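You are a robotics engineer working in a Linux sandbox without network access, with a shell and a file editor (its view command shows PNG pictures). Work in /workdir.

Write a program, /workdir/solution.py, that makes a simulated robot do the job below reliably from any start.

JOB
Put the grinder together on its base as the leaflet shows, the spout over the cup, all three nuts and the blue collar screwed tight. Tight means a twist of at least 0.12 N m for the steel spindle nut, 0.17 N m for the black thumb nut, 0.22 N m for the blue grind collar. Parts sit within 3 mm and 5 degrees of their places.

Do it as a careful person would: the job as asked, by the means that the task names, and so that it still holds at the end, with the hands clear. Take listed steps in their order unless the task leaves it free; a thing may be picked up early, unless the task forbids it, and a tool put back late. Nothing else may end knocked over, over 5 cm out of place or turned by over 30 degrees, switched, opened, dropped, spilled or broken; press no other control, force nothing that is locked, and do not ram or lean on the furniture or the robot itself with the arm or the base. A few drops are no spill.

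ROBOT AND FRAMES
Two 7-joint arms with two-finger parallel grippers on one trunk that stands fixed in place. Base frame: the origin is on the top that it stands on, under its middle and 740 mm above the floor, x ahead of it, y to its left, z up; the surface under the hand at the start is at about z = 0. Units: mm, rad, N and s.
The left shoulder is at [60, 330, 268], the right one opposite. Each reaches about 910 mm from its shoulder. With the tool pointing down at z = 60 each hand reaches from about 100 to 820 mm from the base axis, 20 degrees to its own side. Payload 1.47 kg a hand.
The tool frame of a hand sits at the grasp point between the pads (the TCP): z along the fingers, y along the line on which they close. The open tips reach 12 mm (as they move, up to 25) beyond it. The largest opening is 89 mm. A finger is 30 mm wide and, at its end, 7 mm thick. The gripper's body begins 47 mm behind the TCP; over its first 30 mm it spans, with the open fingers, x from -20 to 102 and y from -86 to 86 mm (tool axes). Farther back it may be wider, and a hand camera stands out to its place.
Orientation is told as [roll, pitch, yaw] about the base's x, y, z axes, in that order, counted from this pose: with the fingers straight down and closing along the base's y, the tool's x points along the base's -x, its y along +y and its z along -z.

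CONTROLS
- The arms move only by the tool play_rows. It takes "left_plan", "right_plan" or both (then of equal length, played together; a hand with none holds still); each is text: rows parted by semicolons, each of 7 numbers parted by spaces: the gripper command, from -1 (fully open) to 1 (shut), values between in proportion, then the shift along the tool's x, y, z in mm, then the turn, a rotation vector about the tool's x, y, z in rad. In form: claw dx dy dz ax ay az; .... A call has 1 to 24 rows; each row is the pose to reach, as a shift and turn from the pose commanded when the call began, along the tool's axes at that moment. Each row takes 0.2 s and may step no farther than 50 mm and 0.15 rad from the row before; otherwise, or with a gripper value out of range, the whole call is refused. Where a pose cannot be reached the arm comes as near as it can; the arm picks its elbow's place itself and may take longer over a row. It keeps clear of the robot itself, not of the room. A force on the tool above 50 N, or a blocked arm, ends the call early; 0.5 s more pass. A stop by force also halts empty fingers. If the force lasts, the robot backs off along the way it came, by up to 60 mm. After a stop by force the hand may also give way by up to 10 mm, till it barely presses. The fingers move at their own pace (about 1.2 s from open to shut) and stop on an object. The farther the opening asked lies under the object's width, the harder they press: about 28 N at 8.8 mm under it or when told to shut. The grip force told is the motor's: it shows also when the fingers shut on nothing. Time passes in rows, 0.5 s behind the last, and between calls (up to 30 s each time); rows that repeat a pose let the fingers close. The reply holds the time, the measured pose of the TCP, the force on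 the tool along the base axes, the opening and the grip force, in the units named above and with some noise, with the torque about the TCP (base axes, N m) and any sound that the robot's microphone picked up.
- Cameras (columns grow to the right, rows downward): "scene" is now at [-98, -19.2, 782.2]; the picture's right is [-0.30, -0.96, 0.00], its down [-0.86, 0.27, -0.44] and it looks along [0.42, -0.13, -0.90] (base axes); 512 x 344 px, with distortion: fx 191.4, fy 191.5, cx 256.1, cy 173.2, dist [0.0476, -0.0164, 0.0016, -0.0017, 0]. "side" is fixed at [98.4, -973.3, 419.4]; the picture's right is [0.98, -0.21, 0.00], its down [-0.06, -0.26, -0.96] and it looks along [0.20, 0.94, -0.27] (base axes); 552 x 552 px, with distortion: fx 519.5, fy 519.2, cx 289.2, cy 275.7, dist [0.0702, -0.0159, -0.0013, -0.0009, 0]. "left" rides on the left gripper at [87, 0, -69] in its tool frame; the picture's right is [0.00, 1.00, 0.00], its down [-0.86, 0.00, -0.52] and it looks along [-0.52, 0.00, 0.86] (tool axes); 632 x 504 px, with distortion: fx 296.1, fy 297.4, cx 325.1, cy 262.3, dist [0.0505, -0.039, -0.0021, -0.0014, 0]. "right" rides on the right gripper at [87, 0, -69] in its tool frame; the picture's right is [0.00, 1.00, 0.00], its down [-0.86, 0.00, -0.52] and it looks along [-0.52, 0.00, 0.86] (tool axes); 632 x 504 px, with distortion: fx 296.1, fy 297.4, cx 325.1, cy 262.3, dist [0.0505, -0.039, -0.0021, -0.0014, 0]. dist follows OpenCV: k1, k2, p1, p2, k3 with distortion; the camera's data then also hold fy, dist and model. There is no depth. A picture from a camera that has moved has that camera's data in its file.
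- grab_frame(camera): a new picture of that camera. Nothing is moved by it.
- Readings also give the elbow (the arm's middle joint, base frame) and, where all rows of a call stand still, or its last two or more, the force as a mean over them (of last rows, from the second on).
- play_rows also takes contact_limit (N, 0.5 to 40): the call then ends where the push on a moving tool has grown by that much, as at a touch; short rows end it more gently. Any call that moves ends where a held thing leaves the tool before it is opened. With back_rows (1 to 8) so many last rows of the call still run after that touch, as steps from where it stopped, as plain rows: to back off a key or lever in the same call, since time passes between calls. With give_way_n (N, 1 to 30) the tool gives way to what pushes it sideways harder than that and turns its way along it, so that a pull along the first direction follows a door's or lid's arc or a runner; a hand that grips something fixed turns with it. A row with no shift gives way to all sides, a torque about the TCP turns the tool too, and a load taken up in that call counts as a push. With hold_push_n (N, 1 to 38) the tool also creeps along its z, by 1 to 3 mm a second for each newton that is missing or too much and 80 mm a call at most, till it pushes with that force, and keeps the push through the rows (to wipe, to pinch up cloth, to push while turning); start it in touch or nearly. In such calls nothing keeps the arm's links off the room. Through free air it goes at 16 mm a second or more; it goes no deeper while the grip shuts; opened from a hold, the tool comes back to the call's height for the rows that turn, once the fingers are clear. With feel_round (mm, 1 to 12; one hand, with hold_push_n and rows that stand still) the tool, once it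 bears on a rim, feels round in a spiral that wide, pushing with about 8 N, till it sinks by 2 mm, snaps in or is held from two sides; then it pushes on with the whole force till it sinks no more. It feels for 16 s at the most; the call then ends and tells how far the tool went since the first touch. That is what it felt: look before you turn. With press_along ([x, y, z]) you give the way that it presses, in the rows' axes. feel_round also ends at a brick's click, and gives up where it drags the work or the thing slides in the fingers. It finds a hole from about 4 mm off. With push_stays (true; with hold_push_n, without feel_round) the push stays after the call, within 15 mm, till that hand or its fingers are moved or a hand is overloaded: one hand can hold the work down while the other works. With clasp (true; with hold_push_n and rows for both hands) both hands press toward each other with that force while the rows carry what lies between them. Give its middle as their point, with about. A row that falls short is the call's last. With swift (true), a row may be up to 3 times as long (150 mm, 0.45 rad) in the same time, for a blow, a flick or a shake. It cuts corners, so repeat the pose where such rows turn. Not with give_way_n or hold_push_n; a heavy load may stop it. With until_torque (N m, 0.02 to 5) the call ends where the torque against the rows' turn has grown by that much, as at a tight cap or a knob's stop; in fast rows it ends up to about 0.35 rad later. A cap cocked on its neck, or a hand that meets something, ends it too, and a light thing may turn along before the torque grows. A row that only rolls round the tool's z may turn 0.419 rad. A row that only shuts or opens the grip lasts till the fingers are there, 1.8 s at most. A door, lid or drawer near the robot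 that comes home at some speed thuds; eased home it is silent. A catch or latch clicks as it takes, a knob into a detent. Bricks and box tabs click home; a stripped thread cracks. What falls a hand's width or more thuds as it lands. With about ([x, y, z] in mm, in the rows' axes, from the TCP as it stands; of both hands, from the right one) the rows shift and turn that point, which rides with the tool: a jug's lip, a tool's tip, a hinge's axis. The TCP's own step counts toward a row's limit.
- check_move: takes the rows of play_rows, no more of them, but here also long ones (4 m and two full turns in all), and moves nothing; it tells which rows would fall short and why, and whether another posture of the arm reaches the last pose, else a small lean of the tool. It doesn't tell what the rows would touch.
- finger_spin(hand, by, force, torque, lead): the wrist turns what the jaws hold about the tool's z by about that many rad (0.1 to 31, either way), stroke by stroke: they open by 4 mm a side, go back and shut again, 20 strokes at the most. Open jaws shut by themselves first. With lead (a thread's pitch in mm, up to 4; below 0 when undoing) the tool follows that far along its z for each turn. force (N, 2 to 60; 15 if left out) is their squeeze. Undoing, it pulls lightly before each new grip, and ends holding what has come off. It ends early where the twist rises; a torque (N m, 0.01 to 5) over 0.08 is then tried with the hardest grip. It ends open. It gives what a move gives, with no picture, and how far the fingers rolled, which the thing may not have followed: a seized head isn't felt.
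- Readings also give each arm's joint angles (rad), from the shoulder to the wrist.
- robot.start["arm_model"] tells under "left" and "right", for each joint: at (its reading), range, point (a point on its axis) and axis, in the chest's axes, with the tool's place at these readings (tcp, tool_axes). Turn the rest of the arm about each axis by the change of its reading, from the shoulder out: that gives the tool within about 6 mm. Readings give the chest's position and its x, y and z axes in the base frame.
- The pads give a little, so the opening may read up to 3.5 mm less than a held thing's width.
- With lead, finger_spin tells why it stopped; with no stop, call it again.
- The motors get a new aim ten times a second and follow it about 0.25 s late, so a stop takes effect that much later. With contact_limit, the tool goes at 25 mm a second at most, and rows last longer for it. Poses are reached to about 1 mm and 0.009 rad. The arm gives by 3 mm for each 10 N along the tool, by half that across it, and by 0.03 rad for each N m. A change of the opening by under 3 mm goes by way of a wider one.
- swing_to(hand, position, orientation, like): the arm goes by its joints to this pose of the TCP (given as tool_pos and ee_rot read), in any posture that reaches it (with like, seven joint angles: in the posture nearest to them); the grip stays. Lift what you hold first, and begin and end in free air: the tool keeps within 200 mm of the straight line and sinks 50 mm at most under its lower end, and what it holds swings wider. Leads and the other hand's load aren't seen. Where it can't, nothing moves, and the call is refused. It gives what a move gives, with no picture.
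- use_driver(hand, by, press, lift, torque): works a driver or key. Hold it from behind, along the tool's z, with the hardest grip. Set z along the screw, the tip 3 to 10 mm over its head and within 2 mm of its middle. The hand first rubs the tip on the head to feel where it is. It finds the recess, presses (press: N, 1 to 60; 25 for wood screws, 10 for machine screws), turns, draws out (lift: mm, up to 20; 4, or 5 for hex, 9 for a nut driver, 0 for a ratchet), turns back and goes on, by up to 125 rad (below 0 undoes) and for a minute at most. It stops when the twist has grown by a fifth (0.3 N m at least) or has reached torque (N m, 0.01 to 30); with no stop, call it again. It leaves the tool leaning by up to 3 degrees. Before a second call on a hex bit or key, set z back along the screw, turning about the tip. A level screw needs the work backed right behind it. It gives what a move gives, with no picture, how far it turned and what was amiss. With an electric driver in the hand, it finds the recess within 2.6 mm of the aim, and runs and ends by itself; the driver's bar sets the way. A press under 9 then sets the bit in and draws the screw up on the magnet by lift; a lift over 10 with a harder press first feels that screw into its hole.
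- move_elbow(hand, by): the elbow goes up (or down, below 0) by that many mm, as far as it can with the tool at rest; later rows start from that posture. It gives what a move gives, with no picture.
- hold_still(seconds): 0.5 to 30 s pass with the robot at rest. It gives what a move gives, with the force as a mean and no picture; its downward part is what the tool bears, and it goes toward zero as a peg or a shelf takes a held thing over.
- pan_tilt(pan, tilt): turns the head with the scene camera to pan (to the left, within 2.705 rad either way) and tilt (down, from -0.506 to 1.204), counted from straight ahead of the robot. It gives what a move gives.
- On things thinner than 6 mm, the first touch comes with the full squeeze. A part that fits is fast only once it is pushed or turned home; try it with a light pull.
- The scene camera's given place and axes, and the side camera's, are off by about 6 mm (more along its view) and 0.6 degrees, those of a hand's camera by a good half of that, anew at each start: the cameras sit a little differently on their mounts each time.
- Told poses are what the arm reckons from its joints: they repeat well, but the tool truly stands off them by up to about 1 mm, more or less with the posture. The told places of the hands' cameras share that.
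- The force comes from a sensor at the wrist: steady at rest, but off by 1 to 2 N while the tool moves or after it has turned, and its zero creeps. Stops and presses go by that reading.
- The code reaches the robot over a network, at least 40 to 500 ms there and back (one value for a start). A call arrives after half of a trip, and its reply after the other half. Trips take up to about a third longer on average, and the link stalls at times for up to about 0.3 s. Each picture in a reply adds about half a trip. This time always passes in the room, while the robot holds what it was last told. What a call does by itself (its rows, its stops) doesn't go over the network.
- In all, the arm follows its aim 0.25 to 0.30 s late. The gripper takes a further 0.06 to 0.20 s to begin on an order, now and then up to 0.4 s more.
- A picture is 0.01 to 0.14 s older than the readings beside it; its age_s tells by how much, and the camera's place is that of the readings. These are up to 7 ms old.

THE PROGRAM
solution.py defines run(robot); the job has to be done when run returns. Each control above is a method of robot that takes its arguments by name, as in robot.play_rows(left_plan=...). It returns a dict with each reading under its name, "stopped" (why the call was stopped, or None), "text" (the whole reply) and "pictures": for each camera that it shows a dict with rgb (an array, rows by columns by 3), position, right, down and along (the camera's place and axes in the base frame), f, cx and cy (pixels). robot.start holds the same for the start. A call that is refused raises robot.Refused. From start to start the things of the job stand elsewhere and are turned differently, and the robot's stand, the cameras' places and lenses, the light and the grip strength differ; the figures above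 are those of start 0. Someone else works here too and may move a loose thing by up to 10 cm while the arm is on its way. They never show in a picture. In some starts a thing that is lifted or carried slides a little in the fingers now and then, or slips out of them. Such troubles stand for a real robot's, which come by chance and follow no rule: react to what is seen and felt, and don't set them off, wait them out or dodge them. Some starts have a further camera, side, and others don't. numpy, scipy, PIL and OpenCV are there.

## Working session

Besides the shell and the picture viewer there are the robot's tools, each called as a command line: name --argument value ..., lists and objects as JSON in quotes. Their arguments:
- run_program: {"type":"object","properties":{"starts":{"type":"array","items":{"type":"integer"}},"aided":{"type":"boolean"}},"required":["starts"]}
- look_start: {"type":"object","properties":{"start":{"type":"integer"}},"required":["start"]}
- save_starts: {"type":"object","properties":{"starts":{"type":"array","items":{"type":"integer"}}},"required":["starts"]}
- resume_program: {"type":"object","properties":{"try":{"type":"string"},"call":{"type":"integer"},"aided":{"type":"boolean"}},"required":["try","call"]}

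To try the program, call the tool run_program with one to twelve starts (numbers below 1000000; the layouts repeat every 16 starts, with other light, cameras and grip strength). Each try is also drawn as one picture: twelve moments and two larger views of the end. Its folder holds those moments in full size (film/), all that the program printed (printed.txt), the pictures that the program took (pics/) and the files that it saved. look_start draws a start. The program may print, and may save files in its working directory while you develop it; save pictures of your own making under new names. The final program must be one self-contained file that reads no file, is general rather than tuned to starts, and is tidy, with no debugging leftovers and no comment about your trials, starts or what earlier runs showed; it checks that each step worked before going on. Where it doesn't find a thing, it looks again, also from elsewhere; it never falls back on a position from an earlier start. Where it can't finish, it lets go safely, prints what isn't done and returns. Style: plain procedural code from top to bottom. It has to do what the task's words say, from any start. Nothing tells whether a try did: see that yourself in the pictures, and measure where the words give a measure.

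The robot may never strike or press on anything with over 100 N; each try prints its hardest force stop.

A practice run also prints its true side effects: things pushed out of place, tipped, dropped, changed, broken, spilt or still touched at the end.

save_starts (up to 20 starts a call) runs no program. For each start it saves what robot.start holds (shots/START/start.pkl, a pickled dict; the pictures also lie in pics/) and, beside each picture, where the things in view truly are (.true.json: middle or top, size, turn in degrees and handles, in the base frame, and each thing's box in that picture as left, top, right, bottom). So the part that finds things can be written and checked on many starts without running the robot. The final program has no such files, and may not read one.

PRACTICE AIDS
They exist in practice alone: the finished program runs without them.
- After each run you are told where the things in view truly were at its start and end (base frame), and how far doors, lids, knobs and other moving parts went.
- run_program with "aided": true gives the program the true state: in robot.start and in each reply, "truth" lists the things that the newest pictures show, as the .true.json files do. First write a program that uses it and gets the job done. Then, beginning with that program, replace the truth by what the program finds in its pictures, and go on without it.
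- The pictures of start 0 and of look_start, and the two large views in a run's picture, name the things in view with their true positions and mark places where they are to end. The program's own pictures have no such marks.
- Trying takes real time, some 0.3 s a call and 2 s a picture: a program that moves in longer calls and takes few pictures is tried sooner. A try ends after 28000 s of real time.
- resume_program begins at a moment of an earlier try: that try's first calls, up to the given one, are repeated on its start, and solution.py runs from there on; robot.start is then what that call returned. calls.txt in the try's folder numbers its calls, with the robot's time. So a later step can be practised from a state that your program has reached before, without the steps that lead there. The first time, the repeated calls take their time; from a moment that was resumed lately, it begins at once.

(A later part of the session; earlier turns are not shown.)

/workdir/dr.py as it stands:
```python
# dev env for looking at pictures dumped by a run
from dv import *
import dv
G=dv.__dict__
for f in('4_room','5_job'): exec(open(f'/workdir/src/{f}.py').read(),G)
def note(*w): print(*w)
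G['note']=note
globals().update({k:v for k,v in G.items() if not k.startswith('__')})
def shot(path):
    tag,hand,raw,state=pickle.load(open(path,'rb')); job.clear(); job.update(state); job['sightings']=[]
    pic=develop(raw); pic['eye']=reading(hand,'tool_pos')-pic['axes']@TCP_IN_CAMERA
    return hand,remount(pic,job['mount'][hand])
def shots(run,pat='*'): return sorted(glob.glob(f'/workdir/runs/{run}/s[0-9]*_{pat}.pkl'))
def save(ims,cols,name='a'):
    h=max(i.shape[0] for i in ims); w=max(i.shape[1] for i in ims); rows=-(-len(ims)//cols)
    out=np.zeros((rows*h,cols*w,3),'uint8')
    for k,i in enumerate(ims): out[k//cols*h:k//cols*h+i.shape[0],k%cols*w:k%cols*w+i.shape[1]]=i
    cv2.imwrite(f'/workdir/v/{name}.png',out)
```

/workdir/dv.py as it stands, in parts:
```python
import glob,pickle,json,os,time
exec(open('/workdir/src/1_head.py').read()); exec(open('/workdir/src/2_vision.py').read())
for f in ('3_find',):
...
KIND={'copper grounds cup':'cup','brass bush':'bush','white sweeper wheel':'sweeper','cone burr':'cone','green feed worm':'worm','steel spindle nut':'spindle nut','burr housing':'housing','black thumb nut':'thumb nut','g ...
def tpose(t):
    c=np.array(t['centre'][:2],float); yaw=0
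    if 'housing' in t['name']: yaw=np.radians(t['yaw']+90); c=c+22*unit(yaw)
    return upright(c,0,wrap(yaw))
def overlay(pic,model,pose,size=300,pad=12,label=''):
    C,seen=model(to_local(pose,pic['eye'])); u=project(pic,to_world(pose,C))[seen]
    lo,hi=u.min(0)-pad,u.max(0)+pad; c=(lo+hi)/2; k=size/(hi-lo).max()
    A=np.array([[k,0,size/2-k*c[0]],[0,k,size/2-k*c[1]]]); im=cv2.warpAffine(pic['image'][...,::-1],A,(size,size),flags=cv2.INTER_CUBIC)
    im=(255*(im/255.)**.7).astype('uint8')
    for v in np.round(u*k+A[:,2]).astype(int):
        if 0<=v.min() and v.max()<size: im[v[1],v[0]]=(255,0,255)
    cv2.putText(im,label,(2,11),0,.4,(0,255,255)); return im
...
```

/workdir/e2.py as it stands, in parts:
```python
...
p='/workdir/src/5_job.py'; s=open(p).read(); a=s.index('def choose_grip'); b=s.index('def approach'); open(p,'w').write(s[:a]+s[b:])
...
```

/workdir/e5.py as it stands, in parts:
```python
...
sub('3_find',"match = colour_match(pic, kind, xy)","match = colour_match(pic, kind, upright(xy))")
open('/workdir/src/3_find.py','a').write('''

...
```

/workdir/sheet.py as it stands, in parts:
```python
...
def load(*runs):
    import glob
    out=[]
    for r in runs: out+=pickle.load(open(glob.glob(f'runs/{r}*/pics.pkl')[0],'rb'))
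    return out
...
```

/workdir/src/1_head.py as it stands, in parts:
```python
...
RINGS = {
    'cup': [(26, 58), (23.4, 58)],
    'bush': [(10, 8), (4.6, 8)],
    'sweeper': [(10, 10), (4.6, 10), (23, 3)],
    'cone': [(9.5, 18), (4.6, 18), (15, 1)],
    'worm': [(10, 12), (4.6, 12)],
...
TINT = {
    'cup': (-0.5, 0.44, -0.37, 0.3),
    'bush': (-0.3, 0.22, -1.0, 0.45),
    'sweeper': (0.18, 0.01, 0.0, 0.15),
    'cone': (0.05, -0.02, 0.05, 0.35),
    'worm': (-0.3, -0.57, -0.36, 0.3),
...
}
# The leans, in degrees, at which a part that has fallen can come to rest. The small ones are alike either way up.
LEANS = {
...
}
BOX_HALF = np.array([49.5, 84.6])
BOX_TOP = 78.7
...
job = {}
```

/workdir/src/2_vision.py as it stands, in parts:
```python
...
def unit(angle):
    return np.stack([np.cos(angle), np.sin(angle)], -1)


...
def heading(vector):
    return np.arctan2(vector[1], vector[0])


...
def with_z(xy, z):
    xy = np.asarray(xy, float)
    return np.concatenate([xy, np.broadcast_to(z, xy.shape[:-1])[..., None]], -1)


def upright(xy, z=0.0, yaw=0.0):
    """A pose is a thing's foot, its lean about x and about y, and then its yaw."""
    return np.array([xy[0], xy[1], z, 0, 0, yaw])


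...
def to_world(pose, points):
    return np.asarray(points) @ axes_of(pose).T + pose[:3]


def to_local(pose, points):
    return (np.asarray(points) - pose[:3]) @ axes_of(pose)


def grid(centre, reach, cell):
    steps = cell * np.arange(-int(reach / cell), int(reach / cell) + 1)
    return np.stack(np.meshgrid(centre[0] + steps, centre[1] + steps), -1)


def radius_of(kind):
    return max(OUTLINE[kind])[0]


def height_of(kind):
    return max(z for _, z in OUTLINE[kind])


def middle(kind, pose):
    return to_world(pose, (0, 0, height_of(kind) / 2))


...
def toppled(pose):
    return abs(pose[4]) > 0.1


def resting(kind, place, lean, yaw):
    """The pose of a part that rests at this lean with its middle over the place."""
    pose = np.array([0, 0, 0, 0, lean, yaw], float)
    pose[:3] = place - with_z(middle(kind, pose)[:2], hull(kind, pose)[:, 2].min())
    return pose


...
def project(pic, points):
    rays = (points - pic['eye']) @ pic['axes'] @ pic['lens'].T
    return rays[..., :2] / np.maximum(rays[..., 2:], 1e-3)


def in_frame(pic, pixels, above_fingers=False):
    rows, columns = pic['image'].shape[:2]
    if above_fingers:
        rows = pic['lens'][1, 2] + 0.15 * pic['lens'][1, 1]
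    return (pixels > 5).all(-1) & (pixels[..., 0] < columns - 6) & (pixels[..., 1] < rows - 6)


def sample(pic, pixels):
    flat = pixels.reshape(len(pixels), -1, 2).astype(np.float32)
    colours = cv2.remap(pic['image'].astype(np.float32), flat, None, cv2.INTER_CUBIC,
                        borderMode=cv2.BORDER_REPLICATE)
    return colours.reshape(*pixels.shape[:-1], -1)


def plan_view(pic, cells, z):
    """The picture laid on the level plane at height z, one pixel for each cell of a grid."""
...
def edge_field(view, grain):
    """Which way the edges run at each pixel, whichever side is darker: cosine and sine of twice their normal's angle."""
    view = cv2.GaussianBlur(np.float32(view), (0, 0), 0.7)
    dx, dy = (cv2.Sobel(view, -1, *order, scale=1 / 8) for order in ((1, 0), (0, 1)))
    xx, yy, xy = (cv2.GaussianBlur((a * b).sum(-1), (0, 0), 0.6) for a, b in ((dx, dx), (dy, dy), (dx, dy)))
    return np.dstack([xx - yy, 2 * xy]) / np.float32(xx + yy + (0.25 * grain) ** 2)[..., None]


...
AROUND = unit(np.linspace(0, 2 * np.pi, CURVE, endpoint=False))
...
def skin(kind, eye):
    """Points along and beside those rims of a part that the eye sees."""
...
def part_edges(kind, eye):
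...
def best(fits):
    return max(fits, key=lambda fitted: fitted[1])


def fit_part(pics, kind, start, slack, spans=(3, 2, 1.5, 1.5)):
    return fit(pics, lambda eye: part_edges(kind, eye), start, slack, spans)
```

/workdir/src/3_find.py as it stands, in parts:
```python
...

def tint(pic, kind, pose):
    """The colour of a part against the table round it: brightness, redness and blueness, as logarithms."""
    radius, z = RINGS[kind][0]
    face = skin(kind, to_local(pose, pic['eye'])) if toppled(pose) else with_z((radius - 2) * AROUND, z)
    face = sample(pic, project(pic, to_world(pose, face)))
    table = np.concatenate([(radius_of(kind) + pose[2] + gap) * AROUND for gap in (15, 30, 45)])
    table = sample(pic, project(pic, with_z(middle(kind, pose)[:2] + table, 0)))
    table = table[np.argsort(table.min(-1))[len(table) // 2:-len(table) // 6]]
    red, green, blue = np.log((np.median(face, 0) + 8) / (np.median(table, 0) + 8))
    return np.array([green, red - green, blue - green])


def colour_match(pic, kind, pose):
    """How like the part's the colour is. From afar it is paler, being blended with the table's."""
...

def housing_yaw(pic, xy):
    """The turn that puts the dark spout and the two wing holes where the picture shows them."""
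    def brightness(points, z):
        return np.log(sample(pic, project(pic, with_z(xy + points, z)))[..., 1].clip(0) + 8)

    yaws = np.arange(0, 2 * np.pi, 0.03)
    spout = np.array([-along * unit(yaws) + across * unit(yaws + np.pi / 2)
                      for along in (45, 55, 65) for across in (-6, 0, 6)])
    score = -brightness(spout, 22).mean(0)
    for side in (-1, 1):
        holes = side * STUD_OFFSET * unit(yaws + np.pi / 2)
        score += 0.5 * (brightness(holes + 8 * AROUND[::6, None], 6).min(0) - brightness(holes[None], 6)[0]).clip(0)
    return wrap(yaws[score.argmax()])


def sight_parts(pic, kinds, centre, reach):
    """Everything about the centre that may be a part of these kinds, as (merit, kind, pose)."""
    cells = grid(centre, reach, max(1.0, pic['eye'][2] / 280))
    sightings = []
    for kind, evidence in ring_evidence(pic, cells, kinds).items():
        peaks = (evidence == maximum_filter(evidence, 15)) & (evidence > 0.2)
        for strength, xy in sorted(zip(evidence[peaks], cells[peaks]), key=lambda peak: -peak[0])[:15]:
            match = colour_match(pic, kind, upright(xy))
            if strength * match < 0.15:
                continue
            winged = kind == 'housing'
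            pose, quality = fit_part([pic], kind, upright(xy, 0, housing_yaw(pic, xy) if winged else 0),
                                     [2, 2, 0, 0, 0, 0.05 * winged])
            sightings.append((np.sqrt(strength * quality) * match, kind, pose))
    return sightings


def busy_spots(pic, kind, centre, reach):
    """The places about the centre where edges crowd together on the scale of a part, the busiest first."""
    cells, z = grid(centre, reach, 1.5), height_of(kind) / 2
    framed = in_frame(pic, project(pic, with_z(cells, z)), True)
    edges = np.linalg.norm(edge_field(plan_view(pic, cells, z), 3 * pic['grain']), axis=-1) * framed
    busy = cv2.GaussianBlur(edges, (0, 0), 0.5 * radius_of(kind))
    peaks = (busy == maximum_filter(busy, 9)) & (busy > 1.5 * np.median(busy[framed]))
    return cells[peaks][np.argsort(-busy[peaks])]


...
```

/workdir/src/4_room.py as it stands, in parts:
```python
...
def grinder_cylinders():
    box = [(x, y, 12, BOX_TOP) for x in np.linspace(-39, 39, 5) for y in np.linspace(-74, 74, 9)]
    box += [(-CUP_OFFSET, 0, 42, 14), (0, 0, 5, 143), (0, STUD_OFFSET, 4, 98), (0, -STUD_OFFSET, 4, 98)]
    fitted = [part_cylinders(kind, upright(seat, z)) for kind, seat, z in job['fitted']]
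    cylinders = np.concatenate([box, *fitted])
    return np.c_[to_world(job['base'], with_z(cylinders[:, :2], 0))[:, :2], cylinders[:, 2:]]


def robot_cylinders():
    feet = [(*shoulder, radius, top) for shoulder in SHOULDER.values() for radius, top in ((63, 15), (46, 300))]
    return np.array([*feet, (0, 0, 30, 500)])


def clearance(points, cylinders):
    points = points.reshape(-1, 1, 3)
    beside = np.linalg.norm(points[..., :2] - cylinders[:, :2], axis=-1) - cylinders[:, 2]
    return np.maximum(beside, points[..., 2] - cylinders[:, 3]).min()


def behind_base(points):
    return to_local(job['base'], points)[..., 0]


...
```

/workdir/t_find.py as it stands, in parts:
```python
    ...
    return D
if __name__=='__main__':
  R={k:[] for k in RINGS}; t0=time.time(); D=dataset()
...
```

```bash
cd /workdir && cat > t_lost.py <<'E'
from dr import *
import sys
def cases():
  for path in sorted(glob.glob('runs/019_*/s*_survey.pkl')):
    hand,pic=shot(path)
    if 'dropped' not in job or len(job['dropped'])!=4: continue
    kind=job['dropped'][0]
    nxt=[p for p in sorted(glob.glob(os.path.dirname(path)+'/s*_*.pkl')) if p>path and 'survey' not in p]
    if not nxt or 'fallen' not in nxt[0]: continue
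    t=pickle.load(open(nxt[0],'rb'))[3]['dropped'][4]; c=np.array(t['centre'])
    if not in_frame(pic,project(pic,c),True): continue
    others=[np.r_[o['centre'][:2],max(o['size'][:2])/2 if 'housing' not in o['name'] else 45,100] for o in job['truth'] if o['name'] in KIND and np.linalg.norm(np.array(o['centre'])-c)>3]
    yield path,pic,kind,t,c,np.array(others)
def spots(pic,kind,centre,reach,floor,mode):
    cells, z = grid(centre, reach, 1.5), floor+height_of(kind) / 2
    framed = in_frame(pic, project(pic, with_z(cells, z)), True)
    view=plan_view(pic, cells, z)
    edges = np.linalg.norm(edge_field(view, 3 * pic['grain']), axis=-1) * framed
    busy = cv2.GaussianBlur(edges, (0, 0), 0.5 * radius_of(kind))
    if mode:
        table=np.percentile(view[framed],65,axis=0)
        r,g,b=np.moveaxis(np.log((cv2.GaussianBlur(view,(0,0),1).clip(0)+8)/(table+8)),-1,0)
        br,*hue,spread=TINT[kind]; hue=np.array(hue); seen=np.stack([r-g,b-g],-1)
        h=hue*np.clip(seen@hue/np.dot(hue,hue),.65,1.2)[...,None]
        like=np.exp(-.25*(((g-br)/(spread+.2))**2+(((seen-h)/(.06+.18*np.linalg.norm(hue)))**2).sum(-1)))
        like=cv2.GaussianBlur(np.float32(like*framed),(0,0),.5*radius_of(kind))
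        busy=busy*like if mode==1 else np.sqrt(busy)*like
    peaks = (busy == maximum_filter(busy, 9)) & (busy > 1.5 * np.median(busy[framed]))
    return cells[peaks][np.argsort(-busy[peaks])]
if __name__=='__main__':
  for path,pic,kind,t,c,others in cases():
    if c[2]>78 or t['tilt']<20: continue
    centre=pic['eye'][:2] + 0.4 * pic['eye'][2] * pic['axes'][:2, 2]
    known=np.r_[others,grinder_cylinders(),robot_cylinders()]; out=[]
    for mode in (0,1,2):
        S=[s for s in spots(pic,kind,centre,440,0,mode) if clearance(with_z(s,1),known)>0 and behind_base(with_z(s,0))<320]
        d=np.linalg.norm(np.array(S).reshape(-1,2)-c[:2],axis=1); k=np.flatnonzero(d<radius_of(kind)+3)
        out.append((int(k[0]),round(d[k[0]])) if len(k) else None)
    print(path[9:-11].ljust(14),kind.ljust(12),t['tilt'],round(np.linalg.norm(c-pic['eye'])),out)
E
python3 t_lost.py
```

```text
start1/s022    cup          90 464 [(0, 3), (0, 7), (0, 8)]
start1/s023    cup          90 446 [(0, 4), (0, 10), (0, 10)]
start1/s054    worm         90 411 [(8, 13), (0, 3), (0, 3)]
start1/s055    worm         90 442 [(14, 10), (0, 5), (0, 5)]
start1/s098    ring         180 408 [(0, 11), (0, 21), (1, 28)]
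start1/s099    ring         180 445 [(2, 4), (1, 13), (1, 22)]
start10/s025   cup          90 383 [(0, 3), (0, 1), (0, 1)]
start10/s026   cup          90 384 [(0, 5), (0, 2), (0, 2)]
start10/s136   hopper       69 394 [None, (0, 28), (0, 17)]
start10/s137   hopper       69 408 [None, (0, 26), (0, 16)]
start10/s145   guard        95 380 [None, None, (0, 9)]
start10/s146   guard        95 407 [None, None, (0, 11)]
start10/s151   lid          180 398 [None, (0, 25), (0, 16)]
start10/s152   lid          180 424 [None, (0, 27), (0, 16)]
start12/s028   bush         180 420 [(9, 2), (0, 3), (0, 3)]
start12/s029   bush         180 407 [(7, 3), (0, 3), (0, 4)]
start12/s034   sweeper      29 393 [(4, 17), (0, 11), (0, 16)]
start12/s035   sweeper      29 410 [None, (0, 11), (0, 16)]
start12/s040   cone         119 410 [(16, 15), None, None]
start12/s041   cone         119 393 [(11, 16), None, None]
start12/s046   worm         45 406 [(9, 10), (0, 5), (0, 5)]
start12/s047   worm         45 440 [(14, 11), (0, 8), (0, 7)]
start12/s085   collar       180 404 [None, None, None]
start12/s086   collar       180 438 [None, (0, 18), (0, 33)]
start12/s102   hopper       90 394 [None, (0, 5), (0, 13)]
start12/s103   hopper       90 414 [None, (0, 5), (0, 10)]
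start13/s022   cup          90 381 [(0, 1), (0, 3), (0, 3)]
start13/s023   cup          90 390 [(0, 5), (0, 4), (0, 4)]
start13/s068   thumb nut    90 410 [(3, 8), (0, 3), (0, 3)]
start13/s069   thumb nut    90 414 [(8, 2), (0, 3), (0, 2)]
start13/s083   ring         82 390 [None, (0, 8), (0, 7)]
start13/s084   ring         82 449 [None, (0, 8), (0, 6)]
start13/s095   seal         22 389 [None, None, None]
start13/s096   seal         22 398 [None, None, None]
start13/s104   hopper       91 470 [None, (1, 7), (1, 15)]
start13/s105   hopper       91 373 [(1, 19), (0, 7), (1, 15)]
start14/s067   cone         119 384 [None, None, None]
start14/s091   housing      130 395 [None, None, None]
start14/s092   housing      130 391 [None, None, None]
start14/s103   thumb nut    180 420 [None, None, None]
start14/s104   thumb nut    180 418 [None, None, None]
start14/s109   ring         180 408 [(0, 15), (0, 20), (0, 21)]
start14/s110   ring         180 419 [(0, 20), (0, 23), (0, 26)]
start14/s115   collar       180 386 [(0, 15), (0, 9), (0, 7)]
start14/s116   collar       180 431 [(0, 21), (0, 12), (0, 10)]
start14/s127   hopper       180 429 [None, None, None]
start14/s128   hopper       180 383 [None, None, (0, 20)]
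start2/s021    cup          90 406 [(0, 8), (0, 1), (0, 2)]
start2/s022    cup          90 399 [None, (0, 2), (0, 2)]
start2/s057    spindle nut  180 422 [(6, 7), (0, 7), (0, 8)]
start2/s058    spindle nut  180 402 [(3, 8), (0, 8), (0, 8)]
start2/s083    ring         82 408 [None, (0, 7), (0, 7)]
start2/s084    ring         82 460 [None, (0, 9), (0, 8)]
start2/s101    hopper       69 378 [(6, 12), (4, 12), (4, 12)]
start2/s102    hopper       69 384 [(4, 9), (0, 9), (0, 8)]
start2/s107    guard        133 457 [(2, 2), (0, 5), (0, 5)]
start3/s049    worm         180 399 [(2, 4), (0, 1), (0, 1)]
start3/s050    worm         180 398 [(5, 2), (0, 1), (0, 1)]
start3/s061    housing      76 410 [None, (3, 7), (5, 6)]
start3/s062    housing      76 347 [(0, 22), None, None]
start3/s141    guard        133 426 [(0, 5), (0, 6), (0, 6)]
start3/s142    guard        133 426 [(4, 4), (0, 8), (0, 9)]
start4/s061    worm         90 419 [None, (0, 3), (0, 3)]
start4/s081    thumb nut    80 401 [None, None, None]
start4/s082    thumb nut    80 403 [None, None, None]
start4/s087    thumb nut    77 379 [None, None, None]
start4/s088    thumb nut    77 408 [None, None, None]
start4/s093    ring         82 560 [None, None, None]
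start5/s052    worm         180 405 [(6, 2), (0, 1), (0, 1)]
start5/s053    worm         180 402 [(12, 6), (0, 0), (0, 0)]
start5/s089    ring         180 383 [None, (0, 17), (0, 24)]
start5/s090    ring         180 395 [None, (1, 21), (1, 22)]
start5/s096    collar       180 390 [(0, 19), (0, 7), (0, 4)]
start5/s097    collar       180 413 [(1, 18), (0, 1), (0, 1)]
start5/s131    hopper       69 400 [None, (9, 20), None]
start5/s132    hopper       69 398 [None, (6, 27), (5, 14)]
start6/s031    bush         180 415 [(2, 5), (0, 0), (0, 0)]
start6/s032    bush         180 436 [(2, 3), (0, 0), (0, 1)]
start6/s045    sweeper      180 460 [None, (1, 11), (4, 3)]
start6/s046    sweeper      180 405 [None, (1, 13), (4, 11)]
start6/s051    cone         180 410 [(1, 15), (0, 9), (0, 13)]
start6/s052    cone         180 438 [(2, 13), (0, 4), (0, 4)]
start6/s086    spindle nut  180 431 [(9, 11), (9, 10), None]
start6/s087    spindle nut  180 427 [(17, 9), None, (25, 11)]
start6/s098    thumb nut    90 412 [None, (0, 11), (0, 9)]
start6/s099    thumb nut    90 416 [(11, 14), None, (1, 9)]
start6/s104    thumb nut    90 429 [None, None, None]
start6/s105    thumb nut    90 406 [None, None, None]
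```

```bash
cd /workdir && cp -r src src_bak_0530 && cat ed.py && cat > e6.py <<'E'
from ed import *
import re
s=open('src/1_head.py').read()
a=s.index('# The leans, in degrees'); b=s.index('BOX_HALF')
s=s[:a]+"EITHER_WAY_UP = ('bush', 'worm', 'spindle nut', 'thumb nut')\n"+s[b:]
open('src/1_head.py','w').write(s)
s=open('src/3_find.py').read()
a=s.index('def tint(pic'); b=s.index('def housing_yaw')
s=s[:a]+'''def colour_match(kind, colours, table, spread):
    """How like the part's each colour is. From afar a part is paler, being blended with the table."""
    brightness, *hue, own_spread = TINT[kind]
    red, green, blue = np.moveaxis(np.log((colours.clip(0) + 8) / (table + 8)), -1, 0)
    seen = np.stack([red - green, blue - green], -1)
    hues = hue * np.clip(seen @ hue / np.dot(hue, hue), 0.65, 1.2)[..., None]
    off_hue = np.linalg.norm(seen - hues, axis=-1) / (0.06 + 0.18 * np.linalg.norm(hues, axis=-1))
    return np.exp(-0.25 * (((green - brightness) / (own_spread + spread)) ** 2 + off_hue ** 2))


def table_colour(pic, xy, beyond):
    rings = np.concatenate([(beyond + gap) * AROUND for gap in (15, 30, 45)])
    colours = sample(pic, project(pic, with_z(xy + rings, 0)))
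    return np.median(colours[np.argsort(colours.min(-1))[len(colours) // 2:-len(colours) // 6]], 0)


def top_match(pic, kind, xy):
    """The match in colour of a part that stands upright on the table."""
    radius, z = RINGS[kind][0]
    top = sample(pic, project(pic, with_z(xy + (radius - 2) * AROUND, z)))
    return colour_match(kind, np.median(top, 0), table_colour(pic, xy, radius_of(kind)), 0)


def skin_match(pic, kind, pose):
    """The match in colour of a part in any pose, some of whose sides are in the shade."""
    colours = sample(pic, project(pic, to_world(pose, skin(kind, to_local(pose, pic['eye'])))))
    table = table_colour(pic, middle(kind, pose)[:2], radius_of(kind) + pose[2])
    return np.percentile(colour_match(kind, colours, table, 0.2), 70)


'''+s[b:]
s=s.replace("match = colour_match(pic, kind, upright(xy))","match = top_match(pic, kind, xy)")
s=s[:s.index('def busy_spots')]+'''def likely_spots(pic, kind, centre, reach, floor):
    """The places about the centre where edges and the part's colour crowd together, the likeliest first."""
    cells, z = grid(centre, reach, 1.5), floor + height_of(kind) / 2
    framed = in_frame(pic, project(pic, with_z(cells, z)), True)
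    view = plan_view(pic, cells, z)
    edges = np.linalg.norm(edge_field(view, 3 * pic['grain']), axis=-1)
    colour = colour_match(kind, cv2.GaussianBlur(view, (0, 0), 1), np.percentile(pic['image'], 65, axis=(0, 1)), 0.2)
    edges, colour = (cv2.GaussianBlur(np.float32(cue * framed), (0, 0), 0.5 * radius_of(kind)) for cue in (edges, colour))
    score = edges * colour
    peaks = (score == maximum_filter(score, 9)) & (score > 0.005)
    return with_z(cells[peaks][np.argsort(-score[peaks])], floor)


def outline_scores(pic, field, kind, pose, shifts):
    """How well the edges of a picture run along a part's, for each shift of its pose."""
    curves, seen = part_edges(kind, to_local(pose, pic['eye']))
    points = to_world(pose, curves)
    along = np.gradient(project(pic, points), axis=1)[seen][::3]
    waves = -unit(2 * heading(along.T)) * np.linalg.norm(along, axis=1, keepdims=True)
    found = sample(dict(image=field), project(pic, points[seen][::3] + shifts[:, None]))
    return found.reshape(len(shifts), -1) @ waves.ravel() / np.linalg.norm(waves, axis=1).sum()


def sight_fallen(pics, kind, place, steps):
    """The best match near a place for a part that may lie any way up, tried in so many steps: (merit, kind, pose)."""
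    fields = [cv2.GaussianBlur(edge_field(pic['image'], pic['grain']), (0, 0),
                               0.6 * pic['lens'][0, 0] / np.linalg.norm(pic['eye'] - place)) for pic in pics]
    shifts = with_z(grid((0, 0), 0.6 * radius_of(kind) + 5, 1.5), 0).reshape(-1, 3)
    sightings = []
    for lean in np.linspace(0, np.pi, steps + 1)[:steps // 2 + 1 if kind in EITHER_WAY_UP else None]:
        aslant = np.sin(lean) > 0.1
        turns = aslant or kind == 'housing'
        trials = []
        for yaw in np.linspace(0, 2 * np.pi, 32 if turns else 1, endpoint=False):
            pose = resting(kind, place, lean, yaw)
            scores = np.mean([outline_scores(*view, kind, pose, shifts) for view in zip(pics, fields)], 0)
            trials.append((pose + np.r_[shifts[scores.argmax()], 0, 0, 0], scores.max()))
        pose, strength = best(trials)
        slack = [2, 2, 3 * (len(pics) > 1), 0, 0.15 * aslant, 0.1 * turns]
        pose, quality = fit_part(pics, kind, pose, slack, (6, 4, 3, 2, 1.5))
        pose[4] *= toppled(pose)
        sightings.append((quality * skin_match(pics[0], kind, pose) * (1 - 0.1 * aslant), kind, pose))
        if 'DBG' in job: job['DBG'].append((round(lean * 57.3), strength, quality, skin_match(pics[0], kind, pose), pose))  # dev
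    return max(sightings, key=lambda sighting: sighting[0])
'''
open('src/3_find.py','w').write(s)
E
python3 e6.py && cat > t_fall.py <<'E'
from dr import *
import sys,collections
ims=[]; t0=time.time(); n=0
for path in sorted(glob.glob('runs/019_*/s*_fallen_*.pkl')):
    hand,pic=shot(path); kind,taken,at,xy,t=job['dropped']; c=np.array(t['centre'])
    if len(sys.argv)>1 and kind not in sys.argv[1].split(','): continue
    floor=78.7 if c[2]>78 else 0
    if np.linalg.norm(c[:2]-at[:2])>150 and kind=='thumb nut': continue
    if kind=='housing' and t['tilt']<10: c[:2]=tpose(t)[:2]
    tl=t['tilt']
    if not tl and not floor: continue
    job['DBG']=[]; m,_,p=sight_fallen([pic],kind,np.r_[c[:2]+(4,-3),floor],8); n+=1
    if kind in EITHER_WAY_UP and tl>95: tl=180-tl
    ok=abs(abs(p[4])*57.3-tl)<13 and np.linalg.norm(middle(kind,p)[:2]-c[:2])<(4 if kind!='housing' else 25)
    print('ok ' if ok else 'BAD',os.path.relpath(path,'runs')[9:-4].ljust(28),'tilt',tl,round(p[4]*57.3),'z',c[2],'d',np.linalg.norm(middle(kind,p)[:2]-c[:2]).round(1),round(m,2),'' if ok else ' | '.join(f'{d[0]}: {d[1]:.2f} {d[2]:.2f} {d[3]:.2f}' for d in job['DBG']))
    if not ok or (tl and len(sys.argv)>1): ims.append(overlay(pic,lambda e:part_edges(kind,e),p,200,25,f'{kind} {tl} {p[4]*57.3:.0f} {m:.2f}'))
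print(n,(time.time()-t0)/n)
if ims: save(ims,7)
E
python3 t_fall.py
```

```text
import re
def sub(path, old, new):
    path='/workdir/src/'+path+'.py'
    s=open(path).read(); assert s.count(old)==1,(path,old[:60],s.count(old)); open(path,'w').write(s.replace(old,new))
def subfn(path,name,new):
    path='/workdir/src/'+path+'.py'
    s=open(path).read(); m=re.search(rf'^def {name}\(.*?(?=^\n\n(?:def |# ---)|\Z)',s,re.S|re.M); assert m,name
    open(path,'w').write(s[:m.start()]+new.strip('\n')+'\n'+s[m.end():])
ok  1/s024_fallen_cup            tilt 90 91 z 26.0 d 0.4 0.61 
ok  1/s041_fallen_sweeper        tilt 16 16 z 11.0 d 1.1 0.56 
ok  1/s056_fallen_worm           tilt 90 92 z 11.0 d 0.9 0.58 
ok  1/s094_fallen_thumb_nut      tilt 0 0 z 86.0 d 0.4 0.53 
ok  1/s100_fallen_ring           tilt 180 180 z 19.0 d 0.7 0.47 
ok  1/s112_fallen_seal           tilt 0 0 z 86.0 d 0.1 0.81 
ok  1/s126_fallen_guard          tilt 0 0 z 97.0 d 1.1 0.52 
ok  10/s027_fallen_cup           tilt 90 90 z 26.0 d 0.7 0.62 
ok  10/s036_fallen_bush          tilt 0 0 z 82.0 d 0.9 0.69 
ok  10/s138_fallen_hopper        tilt 69 69 z 29.0 d 0.5 0.45 
BAD 10/s147_fallen_guard         tilt 95 112 z 24.0 d 5.6 0.32 0: 0.34 0.27 0.03 | 23: 0.41 0.29 0.01 | 45: 0.43 0.29 0.00 | 68: 0.38 0.30 0.04 | 90: 0.62 0.41 0.01 | 113: 0.56 0.39 0.92 | 135: 0.39 0.20 0.01 | 158: 0.40 0.32 0.00 | 180: 0.37 0.29 0.00
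ok  10/s153_fallen_lid           tilt 180 180 z 13.0 d 0.9 0.55 
ok  12/s030_fallen_bush          tilt 0 0 z 4.0 d 1.3 0.63 
ok  12/s036_fallen_sweeper       tilt 29 28 z 15.0 d 1.5 0.61 
ok  12/s042_fallen_cone          tilt 119 119 z 14.0 d 1.4 0.41 
ok  12/s048_fallen_worm          tilt 45 48 z 11.0 d 0.3 0.53 
BAD 12/s057_fallen_spindle_nut   tilt 0 14 z 85.0 d 1.4 0.66 0: 0.75 0.59 0.92 | 23: 0.77 0.78 0.93 | 45: 0.68 0.58 0.91 | 68: 0.47 0.45 0.80 | 90: 0.48 0.46 0.86
ok  12/s087_fallen_collar        tilt 180 180 z 16.0 d 1.1 0.57 
BAD 12/s096_fallen_seal          tilt 0 21 z 92.0 d 1.4 0.57 0: 0.84 0.35 0.99 | 23: 0.93 0.65 0.98 | 45: 0.75 0.37 0.99 | 68: 0.54 0.34 0.98 | 90: 0.37 0.24 0.94 | 113: 0.46 0.30 0.98 | 135: 0.63 0.35 0.99 | 158: 0.73 0.29 0.99 | 180: 0.65 0.26 0.99
BAD 12/s104_fallen_hopper        tilt 90 68 z 29.0 d 16.8 0.24 0: 0.17 0.24 0.98 | 23: 0.20 0.24 0.99 | 45: 0.17 0.21 0.99 | 68: 0.27 0.27 0.97 | 90: 0.36 0.26 0.98 | 113: 0.27 0.26 0.98 | 135: 0.18 0.22 0.98 | 158: 0.20 0.21 0.99 | 180: 0.20 0.21 0.99
BAD 13/s024_fallen_cup           tilt 90 91 z 26.0 d 5.1 0.38 0: 0.37 0.30 0.92 | 23: 0.40 0.32 0.95 | 45: 0.43 0.30 0.98 | 68: 0.55 0.36 0.93 | 90: 0.68 0.46 0.93 | 113: 0.43 0.40 0.75 | 135: 0.46 0.31 0.97 | 158: 0.55 0.40 0.92 | 180: 0.37 0.28 0.94
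BAD 13/s048_fallen_worm          tilt 0 15 z 84.0 d 0.7 0.62 0: 0.79 0.58 0.99 | 23: 0.86 0.70 0.99 | 45: 0.71 0.61 0.99 | 68: 0.56 0.37 0.99 | 90: 0.54 0.65 0.97
ok  13/s070_fallen_thumb_nut     tilt 90 89 z 12.0 d 0.7 0.49 
ok  13/s085_fallen_ring          tilt 82 82 z 26.0 d 3.5 0.43 
ok  13/s097_fallen_seal          tilt 22 20 z 24.0 d 3.7 0.39 
BAD 13/s106_fallen_hopper        tilt 91 159 z 29.0 d 14.8 0.24 0: 0.19 0.24 0.82 | 23: 0.28 0.30 0.80 | 45: 0.27 0.26 0.75 | 68: 0.39 0.31 0.72 | 90: 0.49 0.31 0.86 | 113: 0.41 0.26 0.95 | 135: 0.26 0.25 0.96 | 158: 0.28 0.28 0.97 | 180: 0.20 0.23 0.96
ok  14/s069_fallen_cone          tilt 119 120 z 14.0 d 0.6 0.44 
ok  14/s093_fallen_housing       tilt 130 131 z 30.0 d 19.5 0.31 
BAD 14/s105_fallen_thumb_nut     tilt 0 94 z 8.0 d 1.8 0.43 0: 0.65 0.39 0.87 | 23: 0.56 0.45 0.87 | 45: 0.53 0.46 0.89 | 68: 0.50 0.47 0.84 | 90: 0.52 0.52 0.91
ok  14/s111_fallen_ring          tilt 180 180 z 19.0 d 1.0 0.46 
ok  14/s117_fallen_collar        tilt 180 180 z 16.0 d 0.5 0.65 
ok  14/s129_fallen_hopper        tilt 180 180 z 34.0 d 0.7 0.41 
ok  14/s135_fallen_guard         tilt 0 0 z 91.0 d 0.7 0.65 
ok  14/s141_fallen_lid           tilt 0 0 z 91.0 d 0.5 0.58 
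ok  2/s023_fallen_cup            tilt 90 91 z 26.0 d 1.2 0.61 
ok  2/s032_fallen_bush           tilt 0 0 z 82.0 d 0.4 0.7 
ok  2/s053_fallen_worm           tilt 0 0 z 84.0 d 0.6 0.62 
ok  2/s059_fallen_spindle_nut    tilt 0 0 z 7.0 d 0.2 0.65 
ok  2/s079_fallen_thumb_nut      tilt 0 0 z 86.0 d 0.2 0.57 
BAD 2/s085_fallen_ring           tilt 82 69 z 27.0 d 0.7 0.34 0: 0.31 0.30 0.87 | 23: 0.41 0.36 0.88 | 45: 0.44 0.35 0.88 | 68: 0.43 0.45 0.85 | 90: 0.44 0.37 0.87 | 113: 0.47 0.42 0.85 | 135: 0.45 0.35 0.84 | 158: 0.41 0.39 0.87 | 180: 0.35 0.34 0.87
ok  2/s097_fallen_seal           tilt 90 90 z 25.0 d 1.2 0.65 
BAD 2/s103_fallen_hopper         tilt 69 92 z 29.0 d 16.2 0.26 0: 0.12 0.19 0.98 | 23: 0.18 0.27 0.99 | 45: 0.18 0.23 0.99 | 68: 0.28 0.24 0.98 | 90: 0.31 0.29 0.99 | 113: 0.27 0.25 0.99 | 135: 0.20 0.21 0.99 | 158: 0.20 0.20 0.99 | 180: 0.16 0.23 0.99
ok  2/s109_fallen_guard          tilt 133 131 z 12.0 d 0.8 0.59 
ok  3/s033_fallen_bush           tilt 0 0 z 82.0 d 0.4 0.62 
ok  3/s045_fallen_cone           tilt 14 24 z 91.0 d 3.3 0.47 
ok  3/s051_fallen_worm           tilt 0 0 z 6.0 d 1.1 0.7 
ok  3/s063_fallen_housing        tilt 76 87 z 56.0 d 2.7 0.4 
ok  3/s075_fallen_thumb_nut      tilt 0 0 z 86.0 d 0.2 0.47 
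BAD 3/s084_fallen_ring           tilt 82 180 z 26.0 d 8.3 0.3 0: 0.32 0.29 0.88 | 23: 0.43 0.29 0.88 | 45: 0.43 0.35 0.91 | 68: 0.48 0.37 0.89 | 90: 0.53 0.39 0.63 | 113: 0.43 0.33 0.82 | 135: 0.42 0.35 0.83 | 158: 0.39 0.32 0.90 | 180: 0.34 0.33 0.91
BAD 3/s130_fallen_hopper         tilt 10 180 z 36.0 d 2.0 0.29 0: 0.45 0.29 0.98 | 23: 0.49 0.32 0.95 | 45: 0.29 0.26 0.97 | 68: 0.28 0.31 0.97 | 90: 0.33 0.27 0.93 | 113: 0.32 0.32 0.86 | 135: 0.30 0.26 0.91 | 158: 0.46 0.29 0.93 | 180: 0.47 0.32 0.91
ok  3/s143_fallen_guard          tilt 133 132 z 12.0 d 0.7 0.58 
ok  4/s056_fallen_cone           tilt 12 19 z 90.0 d 1.6 0.46 
ok  4/s062_fallen_worm           tilt 90 77 z 11.0 d 2.3 0.5 
ok  4/s074_fallen_housing        tilt 0 0 z 106.0 d 0.7 0.58 
BAD 4/s083_fallen_thumb_nut      tilt 80 22 z 23.0 d 2.2 0.0 0: 0.39 0.36 0.00 | 23: 0.47 0.41 0.00 | 45: 0.42 0.34 0.00 | 68: 0.45 0.36 0.00 | 90: 0.53 0.53 0.00
BAD 4/s089_fallen_thumb_nut      tilt 77 22 z 22.0 d 15.0 0.0 0: 0.36 0.44 0.00 | 23: 0.36 0.25 0.00 | 45: 0.34 0.27 0.00 | 68: 0.36 0.42 0.00 | 90: 0.37 0.46 0.00
BAD 4/s095_fallen_ring           tilt 82 71 z 27.0 d 4.7 0.5 0: 0.58 0.39 0.92 | 23: 0.65 0.37 0.94 | 45: 0.59 0.48 0.96 | 68: 0.57 0.59 0.94 | 90: 0.66 0.60 0.90 | 113: 0.55 0.43 0.93 | 135: 0.60 0.39 0.91 | 158: 0.60 0.36 0.92 | 180: 0.55 0.38 0.92
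ok  4/s121_fallen_hopper         tilt 16 23 z 148.0 d 1.6 0.25 
ok  5/s030_fallen_bush           tilt 0 0 z 82.0 d 0.5 0.64 
ok  5/s054_fallen_worm           tilt 0 0 z 6.0 d 0.8 0.67 
ok  5/s060_fallen_spindle_nut    tilt 0 10 z 91.0 d 1.4 0.61 
ok  5/s085_fallen_thumb_nut      tilt 0 0 z 86.0 d 0.8 0.51 
ok  5/s091_fallen_ring           tilt 180 180 z 19.0 d 1.1 0.5 
ok  5/s098_fallen_collar         tilt 180 180 z 16.0 d 0.6 0.7 
ok  5/s104_fallen_seal           tilt 22 20 z 99.0 d 0.7 0.52 
ok  5/s133_fallen_hopper         tilt 69 69 z 29.0 d 0.6 0.44 
ok  6/s033_fallen_bush           tilt 0 0 z 4.0 d 1.5 0.7 
ok  6/s047_fallen_sweeper        tilt 180 180 z 5.0 d 1.5 0.86 
ok  6/s053_fallen_cone           tilt 180 180 z 9.0 d 0.8 0.61 
ok  6/s088_fallen_spindle_nut    tilt 0 0 z 7.0 d 1.7 0.58 
ok  6/s100_fallen_thumb_nut      tilt 90 95 z 12.0 d 1.6 0.42 
BAD 6/s106_fallen_thumb_nut      tilt 90 87 z 21.0 d 4.7 0.49 0: 0.38 0.44 0.38 | 23: 0.44 0.42 0.63 | 45: 0.39 0.42 0.79 | 68: 0.46 0.46 0.76 | 90: 0.68 0.65 0.84
ok  6/s130_fallen_seal           tilt 45 45 z 97.0 d 1.4 0.56 
ok  6/s136_fallen_hopper         tilt 0 0 z 112.0 d 0.9 0.4 
ok  6/s142_fallen_guard          tilt 41 42 z 103.0 d 0.5 0.59 
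75 1.4125385920206706
```

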